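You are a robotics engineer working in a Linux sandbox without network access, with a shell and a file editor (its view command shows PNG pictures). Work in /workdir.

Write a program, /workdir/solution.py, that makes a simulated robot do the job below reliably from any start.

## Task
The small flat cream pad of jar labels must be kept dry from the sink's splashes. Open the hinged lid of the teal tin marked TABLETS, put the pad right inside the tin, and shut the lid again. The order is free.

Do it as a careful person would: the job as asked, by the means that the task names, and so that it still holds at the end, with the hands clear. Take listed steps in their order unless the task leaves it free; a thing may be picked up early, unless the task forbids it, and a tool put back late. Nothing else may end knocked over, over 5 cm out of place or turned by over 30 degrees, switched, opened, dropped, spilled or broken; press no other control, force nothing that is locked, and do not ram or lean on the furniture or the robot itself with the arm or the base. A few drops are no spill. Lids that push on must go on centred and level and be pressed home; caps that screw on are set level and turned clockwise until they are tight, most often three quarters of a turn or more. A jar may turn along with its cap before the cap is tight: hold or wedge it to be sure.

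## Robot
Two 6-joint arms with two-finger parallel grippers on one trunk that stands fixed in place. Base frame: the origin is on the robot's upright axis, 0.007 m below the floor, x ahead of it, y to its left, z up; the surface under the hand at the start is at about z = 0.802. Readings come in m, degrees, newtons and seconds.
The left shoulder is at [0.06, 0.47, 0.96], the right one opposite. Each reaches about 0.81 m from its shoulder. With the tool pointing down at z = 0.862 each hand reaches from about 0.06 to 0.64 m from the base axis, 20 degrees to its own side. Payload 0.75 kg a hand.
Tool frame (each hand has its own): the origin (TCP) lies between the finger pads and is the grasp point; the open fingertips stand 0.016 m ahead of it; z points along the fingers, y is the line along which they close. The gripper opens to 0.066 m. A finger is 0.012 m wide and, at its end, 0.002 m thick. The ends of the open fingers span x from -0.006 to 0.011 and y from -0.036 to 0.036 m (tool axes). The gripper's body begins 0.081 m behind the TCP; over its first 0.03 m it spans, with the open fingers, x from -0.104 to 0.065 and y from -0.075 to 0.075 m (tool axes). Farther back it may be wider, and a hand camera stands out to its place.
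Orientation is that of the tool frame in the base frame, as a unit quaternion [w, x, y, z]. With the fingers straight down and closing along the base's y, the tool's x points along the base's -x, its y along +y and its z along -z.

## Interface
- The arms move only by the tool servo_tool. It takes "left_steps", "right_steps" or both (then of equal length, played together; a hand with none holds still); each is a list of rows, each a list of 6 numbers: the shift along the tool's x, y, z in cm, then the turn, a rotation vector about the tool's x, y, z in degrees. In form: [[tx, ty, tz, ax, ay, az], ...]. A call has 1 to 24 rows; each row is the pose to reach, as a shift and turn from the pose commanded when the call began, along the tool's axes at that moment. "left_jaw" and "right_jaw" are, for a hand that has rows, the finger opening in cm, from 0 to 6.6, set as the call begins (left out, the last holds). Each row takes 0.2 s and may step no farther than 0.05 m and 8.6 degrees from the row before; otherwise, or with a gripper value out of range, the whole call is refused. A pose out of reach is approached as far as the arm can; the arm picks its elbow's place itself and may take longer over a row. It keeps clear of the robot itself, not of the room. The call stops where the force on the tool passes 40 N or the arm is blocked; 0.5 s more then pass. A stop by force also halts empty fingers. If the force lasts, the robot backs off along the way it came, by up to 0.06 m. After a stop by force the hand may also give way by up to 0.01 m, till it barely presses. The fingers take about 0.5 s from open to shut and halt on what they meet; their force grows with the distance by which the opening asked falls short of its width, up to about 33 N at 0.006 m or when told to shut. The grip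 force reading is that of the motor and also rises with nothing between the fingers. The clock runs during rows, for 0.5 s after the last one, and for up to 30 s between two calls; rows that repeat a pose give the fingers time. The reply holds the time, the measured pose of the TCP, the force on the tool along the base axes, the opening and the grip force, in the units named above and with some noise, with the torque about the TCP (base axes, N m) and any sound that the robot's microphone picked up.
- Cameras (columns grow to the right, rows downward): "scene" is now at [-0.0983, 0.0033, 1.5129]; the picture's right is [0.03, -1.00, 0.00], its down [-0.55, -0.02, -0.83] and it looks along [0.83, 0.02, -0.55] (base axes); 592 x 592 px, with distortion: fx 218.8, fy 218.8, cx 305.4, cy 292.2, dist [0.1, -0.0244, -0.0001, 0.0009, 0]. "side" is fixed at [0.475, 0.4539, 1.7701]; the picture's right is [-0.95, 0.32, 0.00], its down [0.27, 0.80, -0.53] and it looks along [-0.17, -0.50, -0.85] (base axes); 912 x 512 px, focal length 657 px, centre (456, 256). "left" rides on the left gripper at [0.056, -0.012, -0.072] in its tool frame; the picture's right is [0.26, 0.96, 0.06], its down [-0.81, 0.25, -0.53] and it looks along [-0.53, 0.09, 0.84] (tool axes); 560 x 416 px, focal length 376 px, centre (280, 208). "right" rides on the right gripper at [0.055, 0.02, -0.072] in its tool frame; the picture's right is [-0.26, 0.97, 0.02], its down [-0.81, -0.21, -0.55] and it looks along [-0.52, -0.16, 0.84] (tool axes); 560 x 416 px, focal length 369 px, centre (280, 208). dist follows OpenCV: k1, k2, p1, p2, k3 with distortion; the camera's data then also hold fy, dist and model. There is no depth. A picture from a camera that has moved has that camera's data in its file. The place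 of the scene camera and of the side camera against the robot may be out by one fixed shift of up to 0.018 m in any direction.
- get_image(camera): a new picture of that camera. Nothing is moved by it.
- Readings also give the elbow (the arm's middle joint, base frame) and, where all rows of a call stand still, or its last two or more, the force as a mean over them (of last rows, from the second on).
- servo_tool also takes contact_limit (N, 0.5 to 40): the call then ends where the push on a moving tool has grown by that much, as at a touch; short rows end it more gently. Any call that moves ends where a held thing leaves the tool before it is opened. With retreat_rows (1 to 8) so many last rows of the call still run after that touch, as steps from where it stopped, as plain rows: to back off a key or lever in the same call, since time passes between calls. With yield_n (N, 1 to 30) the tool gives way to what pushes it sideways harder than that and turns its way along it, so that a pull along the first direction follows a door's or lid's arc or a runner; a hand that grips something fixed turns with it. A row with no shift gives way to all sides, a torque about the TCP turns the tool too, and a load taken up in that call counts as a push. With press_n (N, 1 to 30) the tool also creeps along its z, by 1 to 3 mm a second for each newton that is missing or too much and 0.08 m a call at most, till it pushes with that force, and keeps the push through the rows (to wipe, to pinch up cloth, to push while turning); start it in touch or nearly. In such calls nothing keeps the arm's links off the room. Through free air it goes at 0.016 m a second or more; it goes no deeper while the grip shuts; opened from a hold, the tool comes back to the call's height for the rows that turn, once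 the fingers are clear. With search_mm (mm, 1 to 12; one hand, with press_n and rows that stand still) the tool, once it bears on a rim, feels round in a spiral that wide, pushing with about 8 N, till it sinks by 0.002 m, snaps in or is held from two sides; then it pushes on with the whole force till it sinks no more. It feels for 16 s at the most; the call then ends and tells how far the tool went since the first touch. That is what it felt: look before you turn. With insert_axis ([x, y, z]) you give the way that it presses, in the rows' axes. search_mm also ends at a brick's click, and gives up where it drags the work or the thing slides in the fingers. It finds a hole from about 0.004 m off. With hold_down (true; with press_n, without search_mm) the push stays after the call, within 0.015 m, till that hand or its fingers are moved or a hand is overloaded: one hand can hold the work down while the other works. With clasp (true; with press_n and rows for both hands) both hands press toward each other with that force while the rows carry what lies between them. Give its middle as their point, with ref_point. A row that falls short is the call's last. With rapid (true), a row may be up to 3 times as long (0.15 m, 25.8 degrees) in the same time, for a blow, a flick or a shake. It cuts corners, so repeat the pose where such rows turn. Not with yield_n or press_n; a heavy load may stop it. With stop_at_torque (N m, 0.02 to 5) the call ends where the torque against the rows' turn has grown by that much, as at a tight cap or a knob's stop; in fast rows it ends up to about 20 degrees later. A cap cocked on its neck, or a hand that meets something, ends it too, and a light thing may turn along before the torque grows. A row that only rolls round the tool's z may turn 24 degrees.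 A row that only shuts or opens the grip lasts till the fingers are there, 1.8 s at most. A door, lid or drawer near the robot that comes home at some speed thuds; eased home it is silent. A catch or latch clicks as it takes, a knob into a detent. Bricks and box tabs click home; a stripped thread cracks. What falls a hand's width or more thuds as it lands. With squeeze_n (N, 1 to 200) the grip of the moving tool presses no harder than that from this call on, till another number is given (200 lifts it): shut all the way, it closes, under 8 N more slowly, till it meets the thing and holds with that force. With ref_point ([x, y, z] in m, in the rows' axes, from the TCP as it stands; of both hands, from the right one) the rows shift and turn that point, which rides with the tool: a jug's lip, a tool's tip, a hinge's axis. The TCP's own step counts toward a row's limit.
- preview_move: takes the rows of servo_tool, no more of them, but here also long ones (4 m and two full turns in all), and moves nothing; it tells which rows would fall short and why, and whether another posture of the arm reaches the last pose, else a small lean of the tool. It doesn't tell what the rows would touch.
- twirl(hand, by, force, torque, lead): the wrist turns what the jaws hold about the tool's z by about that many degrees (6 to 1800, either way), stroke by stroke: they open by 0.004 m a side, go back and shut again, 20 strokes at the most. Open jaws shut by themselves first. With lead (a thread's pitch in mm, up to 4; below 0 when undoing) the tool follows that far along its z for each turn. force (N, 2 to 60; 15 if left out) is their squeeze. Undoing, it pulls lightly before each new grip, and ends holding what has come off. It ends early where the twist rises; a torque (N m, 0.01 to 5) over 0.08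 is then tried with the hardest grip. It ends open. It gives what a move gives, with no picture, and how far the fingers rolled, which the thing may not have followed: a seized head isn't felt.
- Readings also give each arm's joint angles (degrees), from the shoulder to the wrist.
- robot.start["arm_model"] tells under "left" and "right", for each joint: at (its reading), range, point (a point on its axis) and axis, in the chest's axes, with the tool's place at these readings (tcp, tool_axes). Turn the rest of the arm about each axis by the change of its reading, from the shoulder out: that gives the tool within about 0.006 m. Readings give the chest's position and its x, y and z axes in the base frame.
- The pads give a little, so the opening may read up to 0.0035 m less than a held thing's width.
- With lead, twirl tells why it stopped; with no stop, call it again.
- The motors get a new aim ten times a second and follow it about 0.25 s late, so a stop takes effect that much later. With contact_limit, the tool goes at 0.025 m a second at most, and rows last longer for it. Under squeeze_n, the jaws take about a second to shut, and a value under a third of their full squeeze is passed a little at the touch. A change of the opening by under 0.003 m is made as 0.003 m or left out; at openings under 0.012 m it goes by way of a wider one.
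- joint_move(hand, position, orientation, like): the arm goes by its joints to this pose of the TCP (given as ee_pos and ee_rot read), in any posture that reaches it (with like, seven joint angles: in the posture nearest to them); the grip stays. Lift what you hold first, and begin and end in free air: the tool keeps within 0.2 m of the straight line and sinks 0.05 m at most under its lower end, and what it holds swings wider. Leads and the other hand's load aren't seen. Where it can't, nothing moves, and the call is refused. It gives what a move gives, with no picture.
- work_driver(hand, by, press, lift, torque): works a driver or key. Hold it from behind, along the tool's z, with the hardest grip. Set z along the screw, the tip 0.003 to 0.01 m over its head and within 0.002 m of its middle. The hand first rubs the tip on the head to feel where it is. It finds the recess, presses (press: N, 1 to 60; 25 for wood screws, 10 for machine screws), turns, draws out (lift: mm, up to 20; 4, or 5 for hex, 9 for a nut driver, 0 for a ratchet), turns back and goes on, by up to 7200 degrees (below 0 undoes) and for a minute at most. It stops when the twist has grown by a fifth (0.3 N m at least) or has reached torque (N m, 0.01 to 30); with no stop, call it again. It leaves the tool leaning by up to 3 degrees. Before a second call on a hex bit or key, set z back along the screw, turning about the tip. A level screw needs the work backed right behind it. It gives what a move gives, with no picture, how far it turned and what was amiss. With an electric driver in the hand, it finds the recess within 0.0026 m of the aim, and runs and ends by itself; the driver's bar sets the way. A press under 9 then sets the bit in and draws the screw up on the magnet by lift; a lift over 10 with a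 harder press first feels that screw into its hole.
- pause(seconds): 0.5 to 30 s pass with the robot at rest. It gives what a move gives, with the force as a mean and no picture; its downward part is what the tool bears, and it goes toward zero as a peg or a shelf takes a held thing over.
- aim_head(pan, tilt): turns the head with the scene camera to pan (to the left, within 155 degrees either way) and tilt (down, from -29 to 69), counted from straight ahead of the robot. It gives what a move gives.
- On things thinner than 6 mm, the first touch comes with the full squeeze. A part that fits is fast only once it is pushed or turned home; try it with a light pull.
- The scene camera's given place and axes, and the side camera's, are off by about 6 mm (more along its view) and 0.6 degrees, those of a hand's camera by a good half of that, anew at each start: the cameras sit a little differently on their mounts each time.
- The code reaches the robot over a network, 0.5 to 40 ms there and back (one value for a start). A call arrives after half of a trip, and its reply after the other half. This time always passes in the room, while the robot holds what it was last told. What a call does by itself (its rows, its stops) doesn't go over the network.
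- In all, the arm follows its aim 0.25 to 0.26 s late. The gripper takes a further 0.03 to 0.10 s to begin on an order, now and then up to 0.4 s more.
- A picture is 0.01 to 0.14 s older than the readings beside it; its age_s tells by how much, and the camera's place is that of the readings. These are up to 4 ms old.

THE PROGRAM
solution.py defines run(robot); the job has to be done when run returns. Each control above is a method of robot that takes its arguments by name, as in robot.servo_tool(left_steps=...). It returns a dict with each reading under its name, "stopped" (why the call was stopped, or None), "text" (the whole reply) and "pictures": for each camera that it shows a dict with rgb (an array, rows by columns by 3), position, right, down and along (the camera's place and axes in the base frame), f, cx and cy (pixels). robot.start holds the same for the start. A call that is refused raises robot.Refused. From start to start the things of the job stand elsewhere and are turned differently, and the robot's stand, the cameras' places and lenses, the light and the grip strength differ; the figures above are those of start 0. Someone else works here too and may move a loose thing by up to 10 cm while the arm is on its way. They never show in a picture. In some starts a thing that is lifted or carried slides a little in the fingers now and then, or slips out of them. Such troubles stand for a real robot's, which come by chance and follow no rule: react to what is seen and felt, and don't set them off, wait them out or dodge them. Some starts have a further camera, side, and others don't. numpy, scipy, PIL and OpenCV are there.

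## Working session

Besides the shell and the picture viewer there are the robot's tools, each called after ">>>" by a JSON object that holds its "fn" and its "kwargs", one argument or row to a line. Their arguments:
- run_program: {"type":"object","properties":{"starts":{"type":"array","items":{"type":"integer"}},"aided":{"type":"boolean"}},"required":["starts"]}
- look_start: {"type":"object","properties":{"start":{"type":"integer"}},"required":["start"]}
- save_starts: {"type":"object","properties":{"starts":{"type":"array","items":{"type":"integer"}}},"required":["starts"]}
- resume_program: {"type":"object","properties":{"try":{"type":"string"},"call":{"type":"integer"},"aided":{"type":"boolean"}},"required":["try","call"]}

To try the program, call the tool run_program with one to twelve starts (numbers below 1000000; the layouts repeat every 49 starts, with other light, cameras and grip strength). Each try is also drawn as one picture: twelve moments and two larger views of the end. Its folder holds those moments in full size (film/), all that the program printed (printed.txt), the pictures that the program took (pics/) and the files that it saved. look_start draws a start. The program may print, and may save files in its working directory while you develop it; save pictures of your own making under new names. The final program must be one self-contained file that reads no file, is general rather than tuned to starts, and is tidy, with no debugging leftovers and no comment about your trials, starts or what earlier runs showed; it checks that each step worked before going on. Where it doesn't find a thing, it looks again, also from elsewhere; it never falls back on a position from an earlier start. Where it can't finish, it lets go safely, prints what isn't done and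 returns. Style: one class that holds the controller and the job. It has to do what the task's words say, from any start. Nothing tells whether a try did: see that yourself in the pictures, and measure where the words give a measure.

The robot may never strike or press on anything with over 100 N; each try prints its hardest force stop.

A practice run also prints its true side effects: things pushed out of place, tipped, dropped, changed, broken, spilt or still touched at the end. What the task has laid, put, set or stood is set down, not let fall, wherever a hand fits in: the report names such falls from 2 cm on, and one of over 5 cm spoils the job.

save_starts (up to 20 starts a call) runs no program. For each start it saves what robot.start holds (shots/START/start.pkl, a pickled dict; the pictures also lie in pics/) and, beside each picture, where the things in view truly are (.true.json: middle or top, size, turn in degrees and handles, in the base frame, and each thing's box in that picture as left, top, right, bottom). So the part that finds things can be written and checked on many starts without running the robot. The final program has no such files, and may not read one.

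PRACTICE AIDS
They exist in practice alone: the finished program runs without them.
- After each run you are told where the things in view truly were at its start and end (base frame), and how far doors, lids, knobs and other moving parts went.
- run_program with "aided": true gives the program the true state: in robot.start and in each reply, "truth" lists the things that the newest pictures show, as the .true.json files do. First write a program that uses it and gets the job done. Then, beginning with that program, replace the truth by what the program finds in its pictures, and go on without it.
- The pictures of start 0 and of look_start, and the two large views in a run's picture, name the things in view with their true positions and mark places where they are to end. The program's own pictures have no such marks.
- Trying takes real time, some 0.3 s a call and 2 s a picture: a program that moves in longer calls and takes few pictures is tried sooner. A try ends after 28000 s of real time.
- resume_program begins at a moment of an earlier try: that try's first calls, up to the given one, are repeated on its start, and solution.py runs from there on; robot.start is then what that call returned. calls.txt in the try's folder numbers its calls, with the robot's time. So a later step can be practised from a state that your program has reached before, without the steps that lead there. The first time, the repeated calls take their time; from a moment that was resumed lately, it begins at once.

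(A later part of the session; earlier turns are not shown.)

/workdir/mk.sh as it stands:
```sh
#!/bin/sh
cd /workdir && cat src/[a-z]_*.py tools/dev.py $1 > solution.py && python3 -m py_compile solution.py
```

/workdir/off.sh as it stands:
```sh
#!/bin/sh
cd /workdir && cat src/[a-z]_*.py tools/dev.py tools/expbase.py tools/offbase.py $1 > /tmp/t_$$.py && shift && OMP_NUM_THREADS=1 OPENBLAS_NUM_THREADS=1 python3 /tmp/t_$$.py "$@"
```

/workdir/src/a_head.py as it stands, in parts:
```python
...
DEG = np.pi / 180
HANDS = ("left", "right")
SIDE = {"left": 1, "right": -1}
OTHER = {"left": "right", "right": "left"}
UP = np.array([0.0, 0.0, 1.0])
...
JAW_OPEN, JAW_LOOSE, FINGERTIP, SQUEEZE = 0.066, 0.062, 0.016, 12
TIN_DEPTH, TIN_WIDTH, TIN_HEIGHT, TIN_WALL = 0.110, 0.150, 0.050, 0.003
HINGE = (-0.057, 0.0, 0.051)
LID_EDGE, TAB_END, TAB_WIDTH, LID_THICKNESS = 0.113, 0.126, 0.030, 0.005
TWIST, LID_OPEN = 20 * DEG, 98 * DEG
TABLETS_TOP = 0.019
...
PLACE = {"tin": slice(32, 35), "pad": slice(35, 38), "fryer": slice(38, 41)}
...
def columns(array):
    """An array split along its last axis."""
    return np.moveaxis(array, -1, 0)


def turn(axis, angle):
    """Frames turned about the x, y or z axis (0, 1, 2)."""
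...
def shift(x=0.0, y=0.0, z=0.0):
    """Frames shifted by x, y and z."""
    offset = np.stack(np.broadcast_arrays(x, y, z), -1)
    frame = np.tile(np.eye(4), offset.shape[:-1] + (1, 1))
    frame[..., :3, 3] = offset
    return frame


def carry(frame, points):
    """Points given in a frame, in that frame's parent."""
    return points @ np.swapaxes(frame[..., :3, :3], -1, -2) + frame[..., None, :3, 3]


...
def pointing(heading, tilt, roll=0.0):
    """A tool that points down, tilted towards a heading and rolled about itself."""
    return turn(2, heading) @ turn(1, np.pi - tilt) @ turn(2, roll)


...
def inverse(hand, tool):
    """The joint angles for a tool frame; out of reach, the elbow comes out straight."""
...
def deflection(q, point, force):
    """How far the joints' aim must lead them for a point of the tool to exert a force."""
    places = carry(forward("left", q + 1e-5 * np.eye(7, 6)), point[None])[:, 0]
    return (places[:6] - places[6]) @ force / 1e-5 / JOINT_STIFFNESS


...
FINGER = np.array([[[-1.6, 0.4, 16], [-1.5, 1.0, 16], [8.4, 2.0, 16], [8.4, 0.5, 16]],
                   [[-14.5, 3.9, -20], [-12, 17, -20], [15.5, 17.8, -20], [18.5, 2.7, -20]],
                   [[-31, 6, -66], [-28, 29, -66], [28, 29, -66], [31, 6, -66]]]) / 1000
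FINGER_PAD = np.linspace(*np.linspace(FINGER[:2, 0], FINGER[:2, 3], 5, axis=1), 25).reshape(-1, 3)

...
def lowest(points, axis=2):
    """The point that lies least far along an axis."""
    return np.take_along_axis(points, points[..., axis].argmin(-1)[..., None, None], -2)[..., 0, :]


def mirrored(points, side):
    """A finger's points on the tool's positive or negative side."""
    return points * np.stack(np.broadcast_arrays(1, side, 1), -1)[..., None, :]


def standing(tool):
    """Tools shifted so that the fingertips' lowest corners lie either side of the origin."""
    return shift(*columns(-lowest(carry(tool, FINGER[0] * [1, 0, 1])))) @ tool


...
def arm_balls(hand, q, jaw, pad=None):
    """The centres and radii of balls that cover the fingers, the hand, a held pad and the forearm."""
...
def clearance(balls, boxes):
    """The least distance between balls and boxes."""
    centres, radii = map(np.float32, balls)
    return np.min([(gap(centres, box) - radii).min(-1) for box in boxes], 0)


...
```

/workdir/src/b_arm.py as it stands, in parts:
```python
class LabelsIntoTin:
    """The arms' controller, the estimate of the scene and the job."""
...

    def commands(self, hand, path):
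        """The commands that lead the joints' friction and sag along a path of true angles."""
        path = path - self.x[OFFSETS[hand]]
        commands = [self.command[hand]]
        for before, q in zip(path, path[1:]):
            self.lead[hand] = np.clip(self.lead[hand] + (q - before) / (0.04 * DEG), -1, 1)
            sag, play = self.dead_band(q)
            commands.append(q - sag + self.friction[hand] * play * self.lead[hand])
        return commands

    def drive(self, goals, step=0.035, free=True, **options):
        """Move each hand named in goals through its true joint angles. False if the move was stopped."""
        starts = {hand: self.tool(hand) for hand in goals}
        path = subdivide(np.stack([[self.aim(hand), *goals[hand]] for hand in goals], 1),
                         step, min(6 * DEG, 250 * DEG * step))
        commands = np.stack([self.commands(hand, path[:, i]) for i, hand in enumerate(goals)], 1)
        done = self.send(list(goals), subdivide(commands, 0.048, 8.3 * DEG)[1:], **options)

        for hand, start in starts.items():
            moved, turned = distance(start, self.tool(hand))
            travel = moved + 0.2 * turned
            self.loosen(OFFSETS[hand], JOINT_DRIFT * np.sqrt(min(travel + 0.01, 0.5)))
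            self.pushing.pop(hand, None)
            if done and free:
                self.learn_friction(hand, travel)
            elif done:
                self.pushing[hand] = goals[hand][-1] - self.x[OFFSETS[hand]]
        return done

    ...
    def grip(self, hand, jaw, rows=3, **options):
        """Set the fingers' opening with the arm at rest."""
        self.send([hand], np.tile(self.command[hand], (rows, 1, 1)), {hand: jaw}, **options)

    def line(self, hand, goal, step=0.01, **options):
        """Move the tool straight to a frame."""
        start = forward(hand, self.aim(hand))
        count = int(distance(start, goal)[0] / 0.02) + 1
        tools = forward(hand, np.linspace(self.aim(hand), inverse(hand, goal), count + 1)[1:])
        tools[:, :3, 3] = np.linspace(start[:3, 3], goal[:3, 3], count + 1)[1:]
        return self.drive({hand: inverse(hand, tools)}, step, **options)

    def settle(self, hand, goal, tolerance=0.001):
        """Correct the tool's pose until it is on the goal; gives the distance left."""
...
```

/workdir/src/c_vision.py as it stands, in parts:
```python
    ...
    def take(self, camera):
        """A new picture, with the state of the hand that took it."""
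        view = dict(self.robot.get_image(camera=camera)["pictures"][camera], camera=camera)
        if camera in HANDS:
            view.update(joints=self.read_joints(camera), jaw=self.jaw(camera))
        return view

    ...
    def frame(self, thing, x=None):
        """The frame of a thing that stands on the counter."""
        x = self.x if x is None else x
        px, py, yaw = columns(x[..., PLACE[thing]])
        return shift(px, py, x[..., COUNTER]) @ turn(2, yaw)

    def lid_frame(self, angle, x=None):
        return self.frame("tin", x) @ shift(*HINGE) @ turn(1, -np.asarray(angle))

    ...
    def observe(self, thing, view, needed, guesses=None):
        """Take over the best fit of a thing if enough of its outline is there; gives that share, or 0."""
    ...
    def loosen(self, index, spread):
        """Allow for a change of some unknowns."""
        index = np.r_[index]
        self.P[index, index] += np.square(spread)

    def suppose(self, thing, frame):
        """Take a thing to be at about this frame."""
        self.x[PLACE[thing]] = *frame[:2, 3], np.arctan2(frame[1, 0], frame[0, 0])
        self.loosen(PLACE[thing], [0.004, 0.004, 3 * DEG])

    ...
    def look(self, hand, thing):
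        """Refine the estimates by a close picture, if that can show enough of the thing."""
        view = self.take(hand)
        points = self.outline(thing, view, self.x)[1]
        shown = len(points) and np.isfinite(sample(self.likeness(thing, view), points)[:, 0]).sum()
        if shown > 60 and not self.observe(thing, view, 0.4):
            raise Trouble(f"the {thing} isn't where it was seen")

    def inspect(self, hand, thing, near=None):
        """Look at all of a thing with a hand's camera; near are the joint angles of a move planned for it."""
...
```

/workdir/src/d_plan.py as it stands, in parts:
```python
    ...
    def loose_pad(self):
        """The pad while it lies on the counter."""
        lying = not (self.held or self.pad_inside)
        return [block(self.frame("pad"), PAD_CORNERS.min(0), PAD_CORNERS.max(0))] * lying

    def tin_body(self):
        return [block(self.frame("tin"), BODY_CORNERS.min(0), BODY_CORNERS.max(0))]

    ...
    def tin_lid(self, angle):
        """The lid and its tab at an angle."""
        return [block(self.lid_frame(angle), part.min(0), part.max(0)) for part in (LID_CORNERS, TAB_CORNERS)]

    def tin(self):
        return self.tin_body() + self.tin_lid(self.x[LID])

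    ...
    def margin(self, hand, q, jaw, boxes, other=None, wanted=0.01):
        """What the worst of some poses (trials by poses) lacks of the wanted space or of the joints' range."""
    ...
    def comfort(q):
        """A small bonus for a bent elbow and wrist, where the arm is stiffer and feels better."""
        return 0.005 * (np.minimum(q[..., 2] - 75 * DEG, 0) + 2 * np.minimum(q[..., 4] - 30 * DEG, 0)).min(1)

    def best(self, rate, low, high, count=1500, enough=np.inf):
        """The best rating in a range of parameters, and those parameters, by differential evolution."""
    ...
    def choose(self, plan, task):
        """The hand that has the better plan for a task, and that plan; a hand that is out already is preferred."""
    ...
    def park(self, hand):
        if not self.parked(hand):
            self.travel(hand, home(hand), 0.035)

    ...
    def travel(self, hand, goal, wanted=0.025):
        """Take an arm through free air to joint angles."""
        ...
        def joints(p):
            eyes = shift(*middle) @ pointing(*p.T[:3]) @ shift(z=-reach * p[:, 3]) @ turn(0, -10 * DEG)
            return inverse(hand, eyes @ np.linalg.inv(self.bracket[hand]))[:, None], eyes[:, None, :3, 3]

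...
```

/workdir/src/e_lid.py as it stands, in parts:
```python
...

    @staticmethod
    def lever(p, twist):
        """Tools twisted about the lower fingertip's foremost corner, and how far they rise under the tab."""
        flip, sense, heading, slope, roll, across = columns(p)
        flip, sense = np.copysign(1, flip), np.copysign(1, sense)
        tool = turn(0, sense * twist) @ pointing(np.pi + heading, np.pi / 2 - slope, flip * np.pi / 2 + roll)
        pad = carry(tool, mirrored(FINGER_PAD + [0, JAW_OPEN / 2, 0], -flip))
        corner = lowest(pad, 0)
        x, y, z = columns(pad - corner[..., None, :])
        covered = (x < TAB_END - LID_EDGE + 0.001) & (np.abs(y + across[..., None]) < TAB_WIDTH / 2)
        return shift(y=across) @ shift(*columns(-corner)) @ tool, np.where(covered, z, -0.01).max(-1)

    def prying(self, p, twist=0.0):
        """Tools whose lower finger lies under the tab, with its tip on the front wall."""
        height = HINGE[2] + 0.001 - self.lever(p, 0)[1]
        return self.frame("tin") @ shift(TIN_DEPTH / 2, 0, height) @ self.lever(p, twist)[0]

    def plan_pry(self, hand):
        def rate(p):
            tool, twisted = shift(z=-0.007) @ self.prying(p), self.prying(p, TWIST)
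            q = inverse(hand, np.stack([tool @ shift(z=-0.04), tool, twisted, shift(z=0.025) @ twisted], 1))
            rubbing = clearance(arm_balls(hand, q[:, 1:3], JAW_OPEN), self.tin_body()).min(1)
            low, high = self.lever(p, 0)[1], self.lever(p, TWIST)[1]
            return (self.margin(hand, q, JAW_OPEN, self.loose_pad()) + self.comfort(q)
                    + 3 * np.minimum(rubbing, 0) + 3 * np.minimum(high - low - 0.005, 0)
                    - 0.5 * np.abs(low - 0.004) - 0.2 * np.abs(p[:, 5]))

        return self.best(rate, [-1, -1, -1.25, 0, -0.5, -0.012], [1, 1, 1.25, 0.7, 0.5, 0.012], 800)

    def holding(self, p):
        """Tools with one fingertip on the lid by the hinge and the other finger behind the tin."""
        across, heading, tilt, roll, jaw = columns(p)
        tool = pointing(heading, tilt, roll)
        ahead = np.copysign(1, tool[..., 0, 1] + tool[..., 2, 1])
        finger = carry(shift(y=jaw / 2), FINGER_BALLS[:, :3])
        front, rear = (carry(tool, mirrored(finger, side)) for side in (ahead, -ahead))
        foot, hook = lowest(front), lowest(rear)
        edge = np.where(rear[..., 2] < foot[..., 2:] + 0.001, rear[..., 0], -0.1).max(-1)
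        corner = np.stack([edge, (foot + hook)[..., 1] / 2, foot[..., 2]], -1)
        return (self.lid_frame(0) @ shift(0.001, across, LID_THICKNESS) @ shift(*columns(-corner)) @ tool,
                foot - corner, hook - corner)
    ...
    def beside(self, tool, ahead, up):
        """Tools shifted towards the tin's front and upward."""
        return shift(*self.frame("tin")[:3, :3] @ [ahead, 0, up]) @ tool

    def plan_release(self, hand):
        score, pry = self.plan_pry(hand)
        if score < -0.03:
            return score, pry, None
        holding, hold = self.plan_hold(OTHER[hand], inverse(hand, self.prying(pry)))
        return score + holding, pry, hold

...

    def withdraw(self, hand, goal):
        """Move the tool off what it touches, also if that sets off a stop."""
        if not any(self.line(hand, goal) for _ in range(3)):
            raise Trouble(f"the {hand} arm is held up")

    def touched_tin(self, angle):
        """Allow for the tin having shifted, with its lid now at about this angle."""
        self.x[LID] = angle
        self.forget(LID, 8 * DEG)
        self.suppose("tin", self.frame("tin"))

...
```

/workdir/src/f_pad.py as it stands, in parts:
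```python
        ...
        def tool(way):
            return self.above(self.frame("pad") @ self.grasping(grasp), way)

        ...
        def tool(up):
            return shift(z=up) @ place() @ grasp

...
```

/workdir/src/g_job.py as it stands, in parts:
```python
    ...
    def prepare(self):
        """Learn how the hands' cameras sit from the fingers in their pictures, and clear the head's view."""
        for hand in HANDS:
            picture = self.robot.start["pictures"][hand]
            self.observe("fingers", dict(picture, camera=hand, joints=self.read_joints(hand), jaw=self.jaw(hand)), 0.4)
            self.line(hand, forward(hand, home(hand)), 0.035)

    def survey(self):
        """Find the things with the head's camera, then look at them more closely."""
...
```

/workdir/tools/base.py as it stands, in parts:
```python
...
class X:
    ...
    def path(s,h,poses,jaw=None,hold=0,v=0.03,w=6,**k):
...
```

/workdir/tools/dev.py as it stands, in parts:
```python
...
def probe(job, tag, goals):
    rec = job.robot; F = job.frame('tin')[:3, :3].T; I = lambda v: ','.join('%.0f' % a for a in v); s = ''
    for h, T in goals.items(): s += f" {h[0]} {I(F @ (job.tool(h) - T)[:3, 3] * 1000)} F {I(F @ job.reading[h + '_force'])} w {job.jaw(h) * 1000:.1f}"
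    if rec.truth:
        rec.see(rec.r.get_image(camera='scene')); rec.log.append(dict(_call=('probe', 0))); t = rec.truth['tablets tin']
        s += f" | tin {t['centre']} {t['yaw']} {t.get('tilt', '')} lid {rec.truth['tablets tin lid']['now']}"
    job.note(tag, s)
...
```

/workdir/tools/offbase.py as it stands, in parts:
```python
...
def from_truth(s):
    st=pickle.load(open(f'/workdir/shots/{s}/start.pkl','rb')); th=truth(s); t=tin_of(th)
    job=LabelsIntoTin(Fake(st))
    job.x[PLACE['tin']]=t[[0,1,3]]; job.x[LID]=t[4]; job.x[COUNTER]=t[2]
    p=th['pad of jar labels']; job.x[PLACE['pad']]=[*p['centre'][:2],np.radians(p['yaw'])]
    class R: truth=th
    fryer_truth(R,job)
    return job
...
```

```bash
cd /workdir && for r in 029_start37 029_start4 029_start47 029_start45 029_start5 029_start1; do grep -A1 heard runs/$r/fits.txt | tail -1 | cut -c1-50; done; cat > e.py <<'E'
def work(job):
    job.prepare(); job.survey(); hand,holder='left','right'
    _,pry,hold=job.plan_release(hand); front=job.frame('tin')[:3,0]
    holding=lambda a,u: job.beside(job.holding(hold)[0],a,u)
    job.inspect(holder,'tin',inverse(holder,holding(0,0))); job.travel(holder,inverse(holder,holding(-.014,.035))); job.look(holder,'tin')
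    job.grip(holder,hold[4]); job.settle(holder,holding(-.012,.004)); job.line(holder,holding(.001,.002),.005); job.line(holder,holding(.002,-.003),.005,free=False)
    held=job.joints(holder)
    def pose(p): return job.frame('tin')@shift(TIN_DEPTH/2,-.035,.043)@job.lever(p,0)[0]
    P=job.random.uniform([-1,1,-1.5,0.05,-1.2,0],[1,1,.1,.75,1.2,0],(6000,6)); T=pose(P)
    q=inverse(hand,np.stack([job.beside(T,.002,-.008),job.beside(T,.02,0)],1))
    ok=job.margin(hand,q,JAW_OPEN,job.tin()+job.loose_pad(),held,0.0005)>-1e-4; ok&=job.margin(hand,q,JAW_OPEN,job.loose_pad(),held,0.005)>-1e-4; P,T=P[ok],T[ok]
    D=-front@T[:,:3,:3]; D[:,1]*=np.sign(P[:,0]); picks=[]
    for dx in (-.85,-.6,-.3,.3,.6,.85):
        for dy in (0,.15,.3,.45,.65):
            e=np.hypot(D[:,0]-dx,D[:,1]-dy)+(np.sign(P[:,0])*np.sign(dx)*np.sign(np.median(P[:,0]*D[:,0]))<0); i=e.argmin()
            if e[i]<.12: picks.append(i)
    for i in picks:
        p=P[i]; job.travel(hand,inverse(hand,job.beside(pose(p),.025,0)),.012); job.suppose('tin',job.frame('tin')); job.observe('tin',job.take(hand),.4)
        job.settle(hand,job.beside(pose(p),.004,0),.002); tip=np.array([0,-np.sign(p[0])*.033,.016]); q=inverse(hand,pose(p)); z=[]
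        for f in (0,6,12):
            ok=job.drive({hand:[q+deflection(q,tip,-14*front-f*UP)],holder:[held+deflection(held,.012*UP,12*front-18*UP)]},.005,free=False)
            z.append(1e3*(np.linalg.inv(job.frame('tin'))@job.tool(hand)@np.r_[tip,1])[:3])
            if not ok: break
        print(int(np.sign(p[0])),D[i].round(2),(p[2:5]/DEG).round(),'x %.0f'%z[0][0],'slide',[round(float(a[2]-z[0][2]),1) for a in z[1:]])
        job.drive({hand:[inverse(hand,job.beside(pose(p),.004,0))],holder:[held+deflection(held,.012*UP,-10*UP)]},.01,free=False); job.withdraw(hand,job.beside(pose(p),.025,0))
LabelsIntoTin.work=work
E
./mk.sh e.py
```

```text
125 5  l 0,1,1 F -2,1,15 w 0.0 | tin [0.392, -0.03
145 5  r -1,1,2 F -3,0,11 w 0.0 | tin [0.502, -0.0
119 5  r 0,2,4 F -3,-4,11 w 0.0 | tin [0.421, -0.0
105 10  l -1,0,1 F -2,10,19 w 0.0 | tin [0.477, -0
77 10  r 0,1,1 F 6,2,18 w 0.0 | tin [0.488, -0.149
112 5  r -0,1,3 F 6,1,15 w 0.0 | tin [0.448, -0.07
```

>>> {"fn": "run_program", "kwargs": {
  "starts": [26],
  "aided": true
}}

```text
start 26: the program ran to its end; ended at 487 s after 279 calls; force stops 2, the hardest at 40 N; side effects: tablet tin lid is still touched; picture: runs/030_start26/film.png
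truly, at the start (base frame, m): tablets tin lid middle [0.383, 0.06, 0.958], turned to 0.0 degrees (shut 0.0, open 100.0); pad of jar labels middle [0.354, 0.299, 0.907], turned -131.0 degrees; tablets tin middle [0.384, 0.06, 0.929], turned -115.0 degrees; left fryer dial middle [0.556, 0.242, 1.151], turned to 0.0 degrees (shut 0.0, open 240.0); right fryer dial middle [0.556, 0.067, 1.151], turned to 0.0 degrees (shut 0.0, open 240.0); left fryer drawer middle [0.598, 0.242, 0.981], slid to 0.0 (shut 0.0, open 0.2); right fryer drawer middle [0.598, 0.067, 0.981], slid to 0.0 (shut 0.0, open 0.2); air fryer middle [0.691, 0.155, 1.056], turned -90.0 degrees; washing-up bowl middle [0.482, -0.691, 0.868], turned -90.0 degrees; tap spout middle [0.723, -0.548, 1.22], turned to 35.0 degrees (shut -40.0, open 40.0)
truly, at the end (base frame, m): tablets tin lid middle [0.391, 0.068, 0.958], turned to -0.0 degrees (shut 0.0, open 100.0); pad of jar labels middle [0.354, 0.299, 0.907], turned -131.0 degrees; tablets tin middle [0.392, 0.067, 0.929], turned -134.0 degrees; right fryer drawer middle [0.604, 0.064, 0.981], slid to 0.0 (shut 0.0, open 0.2); right fryer dial middle [0.562, 0.064, 1.151], turned to 0.0 degrees (shut 0.0, open 240.0); left fryer drawer middle [0.603, 0.239, 0.981], slid to 0.0 (shut 0.0, open 0.2); left fryer dial middle [0.561, 0.239, 1.151], turned to 0.0 degrees (shut 0.0, open 240.0); air fryer middle [0.697, 0.152, 1.056], turned -90.0 degrees
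truly, parts that move: tablets tin lid turns from 0 (shut) to 100 (open) degrees: 0 at the start, 0 to 0 on the way, -0 at the end; left fryer dial turns from 0 (shut) to 240 (open) degrees: 0 at the start, 0 to 0 on the way, 0 at the end; right fryer dial turns from 0 (shut) to 240 (open) degrees: 0 at the start, 0 to 0 on the way, 0 at the end; left fryer drawer slides from 0 (shut) to 200 (open) mm: 0 at the start, 0 to 0 on the way, 0 at the end; right fryer drawer slides from 0 (shut) to 200 (open) mm: 0 at the start, 0 to 0 on the way, 0 at the end; tap spout turns from -40 (shut) to 40 (open) degrees: 35 at the start, 35 to 35 on the way, 35 at the end
-1 [-0.85 -0.    0.53] [-57.  23.  16.] x 55 slide [-8.3, -16.5]
-1 [-0.83  0.15  0.54] [-53.  30.  12.] x 56 slide [-4.7, -12.9]
-1 [-0.86  0.28  0.42] [-65.  22.  -7.] x 56 slide [-5.6, -15.0]
-1 [-0.81  0.44  0.38] [-61.  43.  -6.] x 57 slide [-0.6, -11.5]
-1 [-0.61  0.04  0.79] [-36.  18.  21.] x 55 slide [-7.4, -15.2]
-1 [-0.62  0.14  0.77] [-36.  21.  15.] x 55 slide [-5.8, -13.0]
-1 [-0.6   0.31  0.74] [-43.  13. -13.] x 54 slide [-0.9, -11.1]
-1 [-0.61  0.43  0.67] [-43.  26.  -8.] x 55 slide [-5.9, -13.8]
-1 [-0.58  0.65  0.49] [-53.  39. -21.] x 56 slide [-1.8, -10.0]
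-1 [-0.35  0.08  0.93] [-15.  17.  39.] x 55 slide [-7.2, -15.0]
-1 [-0.29  0.16  0.94] [-17.  12.   9.] x 54 slide [-2.8, -16.2]
-1 [-0.28  0.29  0.91] [-21.  15.  -8.] x 55 slide [-2.3, -15.0]
-1 [-0.31  0.45  0.84] [ 4. 33. 45.] x 55 slide [-7.9, -15.7]
-1 [-0.34  0.67  0.66] [-44.  29. -35.] x 54 slide [-6.7, -12.6]
1 [0.35 0.07 0.93] [-16.  15.  34.] x 57 slide [-1.2, -11.7]
1 [0.28 0.16 0.95] [-11.  17.  31.] x 58 slide [-2.2, -16.3]
1 [0.29 0.29 0.91] [-20.  16.  -4.] x 58 slide [-2.5, -13.6]
1 [0.28 0.45 0.85] [-1. 32. 33.] x 58 slide [-5.9, -12.3]
1 [0.25 0.62 0.75] [-0. 42. 24.] x 57 slide [-5.7, -12.3]
1 [ 0.58 -0.02  0.81] [-18.  32.  64.] x 60 slide [-6.4, -12.0]
1 [0.6  0.14 0.79] [-37.  16.   8.] x 59 slide [-1.4, -10.5]
1 [0.61 0.3  0.73] [-16.  41.  43.] x 61 slide [-4.2, -9.9]
1 [0.59 0.48 0.65] [-45.  28. -12.] x 60 slide [-6.0, -13.5]
1 [0.58 0.64 0.5 ] [-50.  41. -17.] x 61 slide [-1.2, -11.1]
1 [ 0.86 -0.    0.51] [-57.  26.  17.] x 64 slide [-4.9, -12.8]
1 [0.85 0.16 0.5 ] [-56.  33.  11.] x 64 slide [-6.5, -10.9]
1 [0.85 0.29 0.45] [-61.  30.  -2.] x 64 slide [-5.1, -14.7]
1 [0.87 0.39 0.28] [-75.  12. -21.] x 68 slide []
1 [0.75 0.6  0.28] [-71.  39. -25.] x 62 slide []
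```

```bash
cd /workdir && cat > e.py <<'E'
def work(job):
    job.prepare(); job.survey(); rec=job.robot; yaw0=job.x[34]
    def wall(hand): return job.frame('tin')@turn(2,-SIDE[hand]*np.pi/2)@shift(TIN_WIDTH/2,0,.04)
    todo={'left':[(a,b) for a in (.85,-.85,.65,-.65) for b in (.1,.3,.55)],'right':[(a,b) for a in (.15,-.15,.45,-.45) for b in (.1,.3,.55)]}
    for k in range(12):
      for hand in HANDS:
        dx,dy=todo[hand][k]; side=SIDE[hand]
        if k==0: job.inspect(hand,'tin')
        pose=lambda p,x,y,z=0: wall(hand)@shift(x,y,z)@job.lever(p,0)[0]
        s=-1 if job.x[34]>yaw0 else 1
        P=job.random.uniform([-1,1,-1.5,0.05,-1.2,0],[1,1,1.5,.9,1.2,0],(8000,6)); T=pose(P,0,0)
        q=inverse(hand,np.stack([pose(P,.002,-.015),pose(P,.002,.015),pose(P,.02,0)],1))
        ok=job.margin(hand,q,JAW_OPEN,job.tin(),job.joints(OTHER[hand]),0.0003)>-1e-4; ok&=job.margin(hand,q,JAW_OPEN,[],job.joints(OTHER[hand]),0.008)>-1e-4; P,T=P[ok],T[ok]
        if not len(P): continue
        D=-wall(hand)[:3,0]@T[:,:3,:3]; D[:,1]*=np.sign(P[:,0]); i=np.hypot(D[:,0]-dx,D[:,1]-dy).argmin(); p=P[i]
        try: job.travel(hand,inverse(hand,pose(p,.025,-.015*s)),.012)
        except Trouble: continue
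        job.observe('tin',job.take(hand),.4); a=rec.tin(); W=wall(hand)
        job.settle(hand,pose(p,.002,-.017*s),.002); job.line(hand,pose(p,-.016,.015*s),.005); job.line(hand,pose(p,.03,0,.01))
        job.take('scene'); b=rec.tin(); m=1e3*(b-a)[:2]@W[:2,:2]; job.x[PLACE['tin']]+=(b-a)[:3]; job.loosen(PLACE['tin'],[.001,.001,.02])
        print(hand[0],int(np.sign(p[0])),D[i].round(2),'s',s,'in %.0f side %.0f turn %.0f'%(-m[0],s*m[1],s*(b-a)[2]/DEG))
LabelsIntoTin.work=work
E
./mk.sh e.py
```

```text
(no output)
```

>>> {"fn": "run_program", "kwargs": {
  "starts": [26],
  "aided": true
}}

```text
start 26: the program ran to its end; ended at 394 s after 176 calls; force stops 0; side effects: none; picture: runs/031_start26/film.png
truly, at the start (base frame, m): tablets tin lid middle [0.383, 0.06, 0.958], turned to 0.0 degrees (shut 0.0, open 100.0); pad of jar labels middle [0.354, 0.299, 0.907], turned -131.0 degrees; tablets tin middle [0.384, 0.06, 0.929], turned -115.0 degrees; left fryer dial middle [0.556, 0.242, 1.151], turned to 0.0 degrees (shut 0.0, open 240.0); right fryer dial middle [0.556, 0.067, 1.151], turned to 0.0 degrees (shut 0.0, open 240.0); left fryer drawer middle [0.598, 0.242, 0.981], slid to 0.0 (shut 0.0, open 0.2); right fryer drawer middle [0.598, 0.067, 0.981], slid to 0.0 (shut 0.0, open 0.2); air fryer middle [0.691, 0.155, 1.056], turned -90.0 degrees; washing-up bowl middle [0.482, -0.691, 0.868], turned -90.0 degrees; tap spout middle [0.723, -0.548, 1.22], turned to 35.0 degrees (shut -40.0, open 40.0)
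truly, at the end (base frame, m): tablets tin lid middle [0.397, 0.088, 0.958], turned to 0.0 degrees (shut 0.0, open 100.0); pad of jar labels middle [0.354, 0.299, 0.907], turned -131.0 degrees; tablets tin middle [0.398, 0.088, 0.929], turned -112.0 degrees; left fryer drawer middle [0.598, 0.242, 0.981], slid to 0.0 (shut 0.0, open 0.2); right fryer drawer middle [0.598, 0.067, 0.981], slid to 0.0 (shut 0.0, open 0.2); left fryer dial middle [0.556, 0.242, 1.151], turned to 0.0 degrees (shut 0.0, open 240.0); right fryer dial middle [0.556, 0.067, 1.151], turned to 0.0 degrees (shut 0.0, open 240.0); air fryer middle [0.691, 0.155, 1.056], turned -90.0 degrees
truly, parts that move: tablets tin lid turns from 0 (shut) to 100 (open) degrees: 0 at the start, 0 to 0 on the way, 0 at the end; left fryer dial turns from 0 (shut) to 240 (open) degrees: 0 at the start, 0 to 0 on the way, 0 at the end; right fryer dial turns from 0 (shut) to 240 (open) degrees: 0 at the start, 0 to 0 on the way, 0 at the end; left fryer drawer slides from 0 (shut) to 200 (open) mm: 0 at the start, 0 to 0 on the way, 0 at the end; right fryer drawer slides from 0 (shut) to 200 (open) mm: 0 at the start, 0 to 0 on the way, 0 at the end; tap spout turns from -40 (shut) to 40 (open) degrees: 35 at the start, 35 to 35 on the way, 35 at the end
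l -1 [ 0.89 -0.25  0.38] s 1 in 14 side -0 turn 0
r -1 [0.19 0.43 0.88] s -1 in 17 side -0 turn -0
l -1 [0.72 0.54 0.45] s -1 in 20 side 7 turn 3
r -1 [0.4  0.35 0.85] s 1 in 18 side -1 turn -1
l -1 [0.65 0.69 0.31] s 1 in 14 side 6 turn 5
r -1 [0.13 0.61 0.78] s -1 in 18 side 0 turn -0
l 1 [-0.84  0.08  0.53] s -1 in 13 side 0 turn -0
r 1 [-0.36  0.37  0.86] s -1 in 16 side 0 turn -0
l 1 [-0.86  0.26  0.43] s -1 in 15 side -0 turn -0
r 1 [-0.2   0.44  0.88] s -1 in 17 side -0 turn -1
l 1 [-0.82  0.52  0.26] s -1 in 16 side 10 turn 6
r -1 [-0.15  0.55  0.82] s 1 in 22 side 0 turn 0
l -1 [0.53 0.76 0.36] s 1 in 14 side 9 turn 6
r -1 [0.58 0.18 0.79] s -1 in 20 side 1 turn -0
l -1 [0.79 0.4  0.46] s -1 in 14 side 1 turn -0
r -1 [0.46 0.31 0.83] s -1 in 23 side -0 turn 1
l -1 [0.7  0.54 0.46] s -1 in 23 side 7 turn 3
r 1 [0.45 0.54 0.71] s 1 in 15 side 0 turn 1
l 1 [-0.67  0.54  0.5 ] s 1 in 16 side 5 turn 2
r 1 [-0.52  0.16  0.84] s -1 in 20 side 0 turn -1
l 1 [-0.76  0.45  0.46] s -1 in 15 side 6 turn 4
r 1 [-0.47  0.35  0.81] s 1 in 16 side 1 turn 0
l 1 [-0.69  0.62  0.38] s 1 in 15 side 8 turn 5
r 1 [-0.46  0.56  0.69] s -1 in 16 side 0 turn -0
```

```bash
cd /workdir && cp src/e_lid.py /tmp/e_lid_vhold.py && python3 - <<'E'
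s=open('/workdir/src/e_lid.py').read()
a=s.index("    @staticmethod\n    def lever("); b=s.index("    def withdraw(")
s=s[:a]+'''    @staticmethod
    def lever(p, twist):
        """Tools twisted about a corner of the lower finger's pad, and points all over that pad."""
        flip, heading, slope, roll, _, axis = columns(p)
        flip = np.copysign(1, flip)
        tool = (turn(2, axis) @ turn(1, -twist) @ turn(2, -axis)
                @ pointing(np.pi + heading, np.pi / 2 - slope, flip * np.pi / 2 + roll))
        pad = carry(tool, mirrored(FINGER_PAD + [0, JAW_OPEN / 2, 0], -flip))
        corner = lowest(pad[..., :5, :], 0)
        return shift(*columns(-corner)) @ tool, pad - corner[..., None, :]

    def rise(self, p, twist, out=0.0, aside=0.0):
        """How high above its corner the lever meets the tab, if it is off by that much."""
        x, y, z = columns(self.lever(p, twist)[1])
        covered = (x + out < TAB_OVERHANG) & (np.abs(y + p[..., 4:5]) + aside < TAB_WIDTH / 2)
        return np.where(covered, z, -0.01).max(-1)

    def prying(self, p, twist=0.0):
        """Tools whose lower finger lies under the tab, with a corner of its pad on the front wall."""
        height = HINGE[2] + 0.001 - self.rise(p, 0)
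        return self.frame("tin") @ shift(TIN_DEPTH / 2, p[..., 4], height) @ self.lever(p, twist)[0]

    def plan_pry(self, hand):
        def rate(p):
            tool, twisted = self.prying(p), self.prying(p, TWIST)
            q = inverse(hand, np.stack([self.beside(tool, 0.035, -0.006), self.beside(tool, 0.005, -0.006),
                                        tool, twisted, self.beside(tool, 0.002, 0.025)], 1))
            rubbing = clearance(arm_balls(hand, q[:, 2:4], JAW_OPEN),
                                self.tin_body() + self.tin_lid(np.array([0, 3 * DEG]))[:1]).min(1)
            # Only the pad's rubber grips, and it touches only if it faces the wall far more than the tip does.
            _, facing, ahead = columns(np.abs([self.lever(p, twist)[0][:, 0, :3] for twist in (0, TWIST)]))
            grips = np.minimum(facing - 2 * ahead, facing - 0.52).min(0)
            low, middle, high = (self.rise(p, twist) for twist in (0, TWIST / 2, TWIST))
            slant = 3 * middle - 2 * self.rise(p, TWIST / 2, out=0.003) - self.rise(p, TWIST / 2, aside=0.006)
            return (self.margin(hand, q, JAW_OPEN, self.loose_pad(), wanted=0.007) + 0.5 * self.comfort(q)
                    + 5 * np.minimum(rubbing + 0.0003, 0) + 0.1 * np.minimum(grips, 0)
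                    + 3 * np.minimum(high - low - 0.006, 0) - 0.5 * np.maximum(slant - 0.004, 0))

        return self.best(rate, [-1, -1.7, 0, -1.3, -0.012, -1.6], [1, 1.7, 0.9, 1.3, 0.012, 1.6], 3000)

    def backing(self, p):
        """Tools that reach down behind the tin's rear edge, at the origin, and where they touch it."""
        heading, tilt, roll, depth = columns(p)
        tool = shift(z=-depth) @ standing(pointing(heading, tilt, roll))
        tips, roots = (carry(tool, np.vstack([part, mirrored(part, -1)])) for part in FINGER[:2])
        share = np.clip(tips[..., 2:] / np.minimum(tips - roots, -1e-6)[..., 2:], 0, 1)
        points = np.concatenate([tips, tips + share * (roots - tips)], -2)
        return tool, -lowest(np.where(points[..., 2:] < 1e-4, -points, 1), 0) * [1, 1, 0]

    def holding(self, p, across):
        """Tools whose shut fingers back the tin."""
        tool, touch = self.backing(p)
        return self.lid_frame(0) @ shift(0.001, across, LID_THICKNESS) @ shift(*columns(-touch)) @ tool

    def riding(self, p):
        """How hard those fingers must bear down for each newton ahead, not to ride up over the edge."""
        return (self.backing(p + [0, 0, 0, 0.002])[1] - self.backing(p)[1])[..., 0] / 0.002

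    def plan_hold(self, hand, across, other):
        def rate(p):
            tool = self.holding(p, across)
            q = inverse(hand, np.stack([tool, self.beside(tool, -0.012, 0), self.beside(tool, -0.015, 0.035)], 1))
            return (self.margin(hand, q, 0, self.loose_pad(), other, 0.007) + 0.5 * self.comfort(q)
                    + self.margin(hand, q[:, 1:], 0, self.tin(), other, 0.004)
                    - 0.005 * self.riding(p) ** 2 + 0.3 * (p[:, 3] - 0.017))

        return self.best(rate, [-np.pi, 0, -np.pi, 0.011], [np.pi, 1.4, np.pi, 0.017])

    def beside(self, tool, ahead, up):
        """Tools shifted towards the tin's front and upward."""
        return shift(*self.frame("tin")[:3, :3] @ [ahead, 0, up]) @ tool

    def plan_release(self, hand):
        score, pry = self.plan_pry(hand)
        if score < -0.04:
            return score, pry, None
        holding, hold = self.plan_hold(OTHER[hand], pry[4], inverse(hand, self.prying(pry, TWIST)))
        return score + holding, pry, hold

    def release_catch(self):
        """Lever the tab up against the tin's front wall with one finger, while the other hand backs the tin."""
        def prying(ahead, up, twist=0.0):
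            return self.beside(self.prying(pry, twist), ahead, up)

        def holding(ahead, up):
            return self.beside(self.holding(hold, pry[4]), ahead, up)

        hand, pry, hold = self.choose(self.plan_release, "release the catch")
        holder = OTHER[hand]
        self.park(hand)
        self.inspect(holder, "tin", inverse(holder, holding(0, 0)))
        self.travel(holder, inverse(holder, holding(-0.015, 0.035)))
        self.inspect(hand, "tin", inverse(hand, prying(0, 0)))
        self.travel(hand, inverse(hand, prying(0.035, -0.006)))
        self.look(hand, "tin")
        self.look(holder, "tin")
        self.settle(hand, prying(0.005, -0.006), 0.0015)
        self.grip(holder, 0)
        self.settle(holder, holding(-0.012, 0), 0.002)
        self.line(holder, holding(-0.001, 0), 0.005, free=False)
        self.line(hand, prying(0.002, 0.002), 0.004, free=False)
        self.probe('set', {hand: prying(0, 0), holder: holding(0, 0)})  # DEV
        tip, front = np.array([0, -np.sign(pry[0]) * JAW_OPEN / 2, FINGERTIP]), self.frame("tin")[:3, 0]
        brace, counter = inverse(holder, holding(0, 0)), front - self.riding(hold) * UP
        for force, twist, up in ((PRY_FORCE, 0, 0.002), (PRY_FORCE, TWIST / 2, 0), (PRY_FORCE, TWIST, 0), (0, TWIST, 0)):
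            lever = inverse(hand, prying(0, up, twist))
            goals = {hand: [lever + deflection(lever, tip, -force * front)],
                     holder: [brace + deflection(brace, FINGERTIP * UP, force * counter)]}
            if not self.drive(goals, 0.006, free=False, steady=holder):
                break
            self.probe((force, round(twist / DEG), up), {hand: prying(0, 0, twist), holder: holding(0, 0)})  # DEV
        self.withdraw(holder, holding(-0.012, 0.004))
        for ahead, up in ((0.002, 0.022), (0.006, -0.003), (0.035, -0.003)):
            self.withdraw(hand, prying(ahead, up))
        self.withdraw(holder, holding(-0.015, 0.035))
        self.touched_tin(8 * DEG)
        self.park(holder)
        self.grip(holder, JAW_OPEN, 1)
        self.inspect(hand, "tin")

'''+s[b:]
open('/workdir/src/e_lid.py','w').write(s)
s=open('/workdir/src/a_head.py').read()
s=s.replace("TWIST, LID_OPEN = 20 * DEG, 98 * DEG","TAB_OVERHANG = HINGE[0] + TAB_END - TIN_DEPTH / 2\nTWIST, PRY_FORCE, LID_OPEN = 26 * DEG, 16, 98 * DEG")
s=s.replace("5, axis=1), 25).reshape(-1, 3)","5, axis=1), 48).reshape(-1, 3)")
open('/workdir/src/a_head.py','w').write(s)
s=open('/workdir/src/b_arm.py').read()
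s=s.replace('''    def commands(self, hand, path):
        """The commands that lead the joints' friction and sag along a path of true angles."""
''','''    def commands(self, hand, path, moving):
        """The commands that make up for the joints' sag, and for their friction if they are to move."""
''').replace("self.lead[hand] = np.clip(self.lead[hand] + (q - before) / (0.04 * DEG), -1, 1)","self.lead[hand] = moving * np.clip(self.lead[hand] + (q - before) / (0.04 * DEG), -1, 1)")
s=s.replace("def drive(self, goals, step=0.035, free=True, **options):","def drive(self, goals, step=0.035, free=True, steady=None, **options):")
s=s.replace("self.commands(hand, path[:, i]) for","self.commands(hand, path[:, i], hand != steady) for")
open('/workdir/src/b_arm.py','w').write(s)
E
cat > /tmp/o.py <<'E'
S=[s for s in range(49) if s not in (0,3,5,7,15,17,18,19,21,23,30,32,33,35,36,38,39,40,41,45)]
for s in S[int(sys.argv[1])::2]:
    job=from_truth(s); job.joints=home; t0=time.time(); o='%4.0f #%-2d'%((job.x[34]/DEG+180)%360-180,s)
    for h in HANDS:
        sc,p=job.plan_pry(h); o+=' | %s %4.0f'%(h[0],sc*1e3)
        if sc>-.03:
            s2,p2=job.plan_hold(OTHER[h],p[4],inverse(h,job.prying(p,TWIST))); o+=' %4.0f (h%.0f s%.0f r%.0f ax%.0f ride %.1f)'%(s2*1e3,*p[[1,2,3,5]]/DEG,job.riding(p2))
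    print(o,flush=True)
E
time (./off.sh /tmp/o.py 0 > /tmp/o0.txt 2>&1 &  ./off.sh /tmp/o.py 1 > /tmp/o1.txt 2>&1; wait); sort -n /tmp/o0.txt /tmp/o1.txt
```

```text
-178 #37 | l   -1   -4 (h-67 s42 r-25 ax-91 ride 0.5) | r   -0  -60 (h69 s46 r27 ax92 ride 0.2)
-162 #48 | l   -0 -105 (h-52 s48 r-36 ax-86 ride 0.0) | r   -1   -0 (h69 s29 r32 ax-31 ride 0.2)
-156 #42 | l   -1 -133 (h-63 s41 r-33 ax-92 ride 0.0) | r  -14  -54 (h60 s42 r-74 ax86 ride 0.0)
-137 #25 | l    0  -65 (h-73 s23 r-35 ax-86 ride 0.0) | r   -1    0 (h62 s34 r42 ax90 ride 0.0)
-137 #43 | l   -0  -22 (h-75 s14 r-32 ax22 ride 1.7) | r    0    0 (h66 s35 r38 ax92 ride 0.0)
-115 #44 | l   -7  -78 (h-71 s27 r-31 ax25 ride 0.0) | r   -3    0 (h-71 s32 r-27 ax-86 ride 0.0)
-113 #20 | l   -2  -69 (h-78 s12 r-51 ax-32 ride 0.0) | r   -0    0 (h-70 s22 r-35 ax-91 ride 0.0)
 -99 #34 | l  -33 | r   -1    0 (h-72 s31 r-25 ax-92 ride 0.0)
 -83 #29 | l   -1  -64 (h-77 s33 r-47 ax-90 ride 0.0) | r   -0    0 (h-68 s30 r-36 ax-91 ride 0.0)
 -82 #22 | l   -9 -108 (h-81 s28 r-59 ax-88 ride 0.3) | r   -3    0 (h-71 s31 r-25 ax-85 ride 0.0)
 -71 #2  | l  -17  -84 (h-89 s26 r-74 ax-91 ride 0.5) | r   -1    0 (h-76 s32 r-40 ax-92 ride 0.0)
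 -66 #14 | l -155 | r  -10    0 (h-67 s40 r-26 ax-92 ride 0.0)
 -36 #8  | l -126 | r   -2    0 (h-66 s32 r-37 ax-47 ride 0.0)
 -35 #47 | l -126 | r   -1    0 (h-70 s31 r-28 ax-79 ride 0.0)
 -19 #27 | l -126 | r  -12   -1 (h-74 s26 r-52 ax-62 ride 0.0)
  21 #6  | l  -21    0 (h81 s5 r52 ax49 ride 0.0) | r -132
  33 #1  | l   -1    0 (h74 s12 r43 ax59 ride 0.0) | r -114
  71 #28 | l   -1    0 (h62 s44 r29 ax-43 ride 0.0) | r -118
  82 #13 | l    0    0 (h73 s14 r35 ax92 ride 0.0) | r   -3  -73 (h84 s19 r67 ax91 ride 0.0)
  94 #10 | l   -0    0 (h72 s15 r35 ax91 ride 0.0) | r  -10 -103 (h83 s14 r66 ax78 ride 0.0)
  94 #12 | l    0   -0 (h73 s16 r39 ax88 ride 0.0) | r  -68
  98 #46 | l    0   -0 (h71 s24 r38 ax92 ride 0.0) | r  -45
 100 #9  | l   -1    0 (h72 s13 r36 ax90 ride 0.0) | r   -1  -91 (h78 s13 r47 ax22 ride 0.0)
 109 #31 | l    0   -0 (h74 s26 r43 ax92 ride 0.0) | r  -32
 126 #16 | l   -0   -1 (h65 s31 r40 ax92 ride 0.0) | r   -1  -67 (h76 s12 r40 ax20 ride 0.0)
 153 #24 | l    0   -1 (h-63 s38 r-41 ax-82 ride 0.0) | r   -1  -60 (h70 s19 r39 ax92 ride 0.0)
 155 #26 | l    0   -1 (h-73 s18 r-33 ax-92 ride 0.0) | r   -0  -50 (h70 s16 r38 ax87 ride 0.8)
 167 #4  | l   -4   -7 (h-68 s27 r-35 ax-90 ride 0.9) | r   -1 -122 (h76 s38 r40 ax92 ride 0.0)
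 170 #11 | l   -0   -3 (h-67 s28 r-39 ax-92 ride 0.5) | r   -1  -72 (h62 s44 r33 ax91 ride 0.0)
real	1m4.465s
user	1m44.002s
sys	0m16.966s
```

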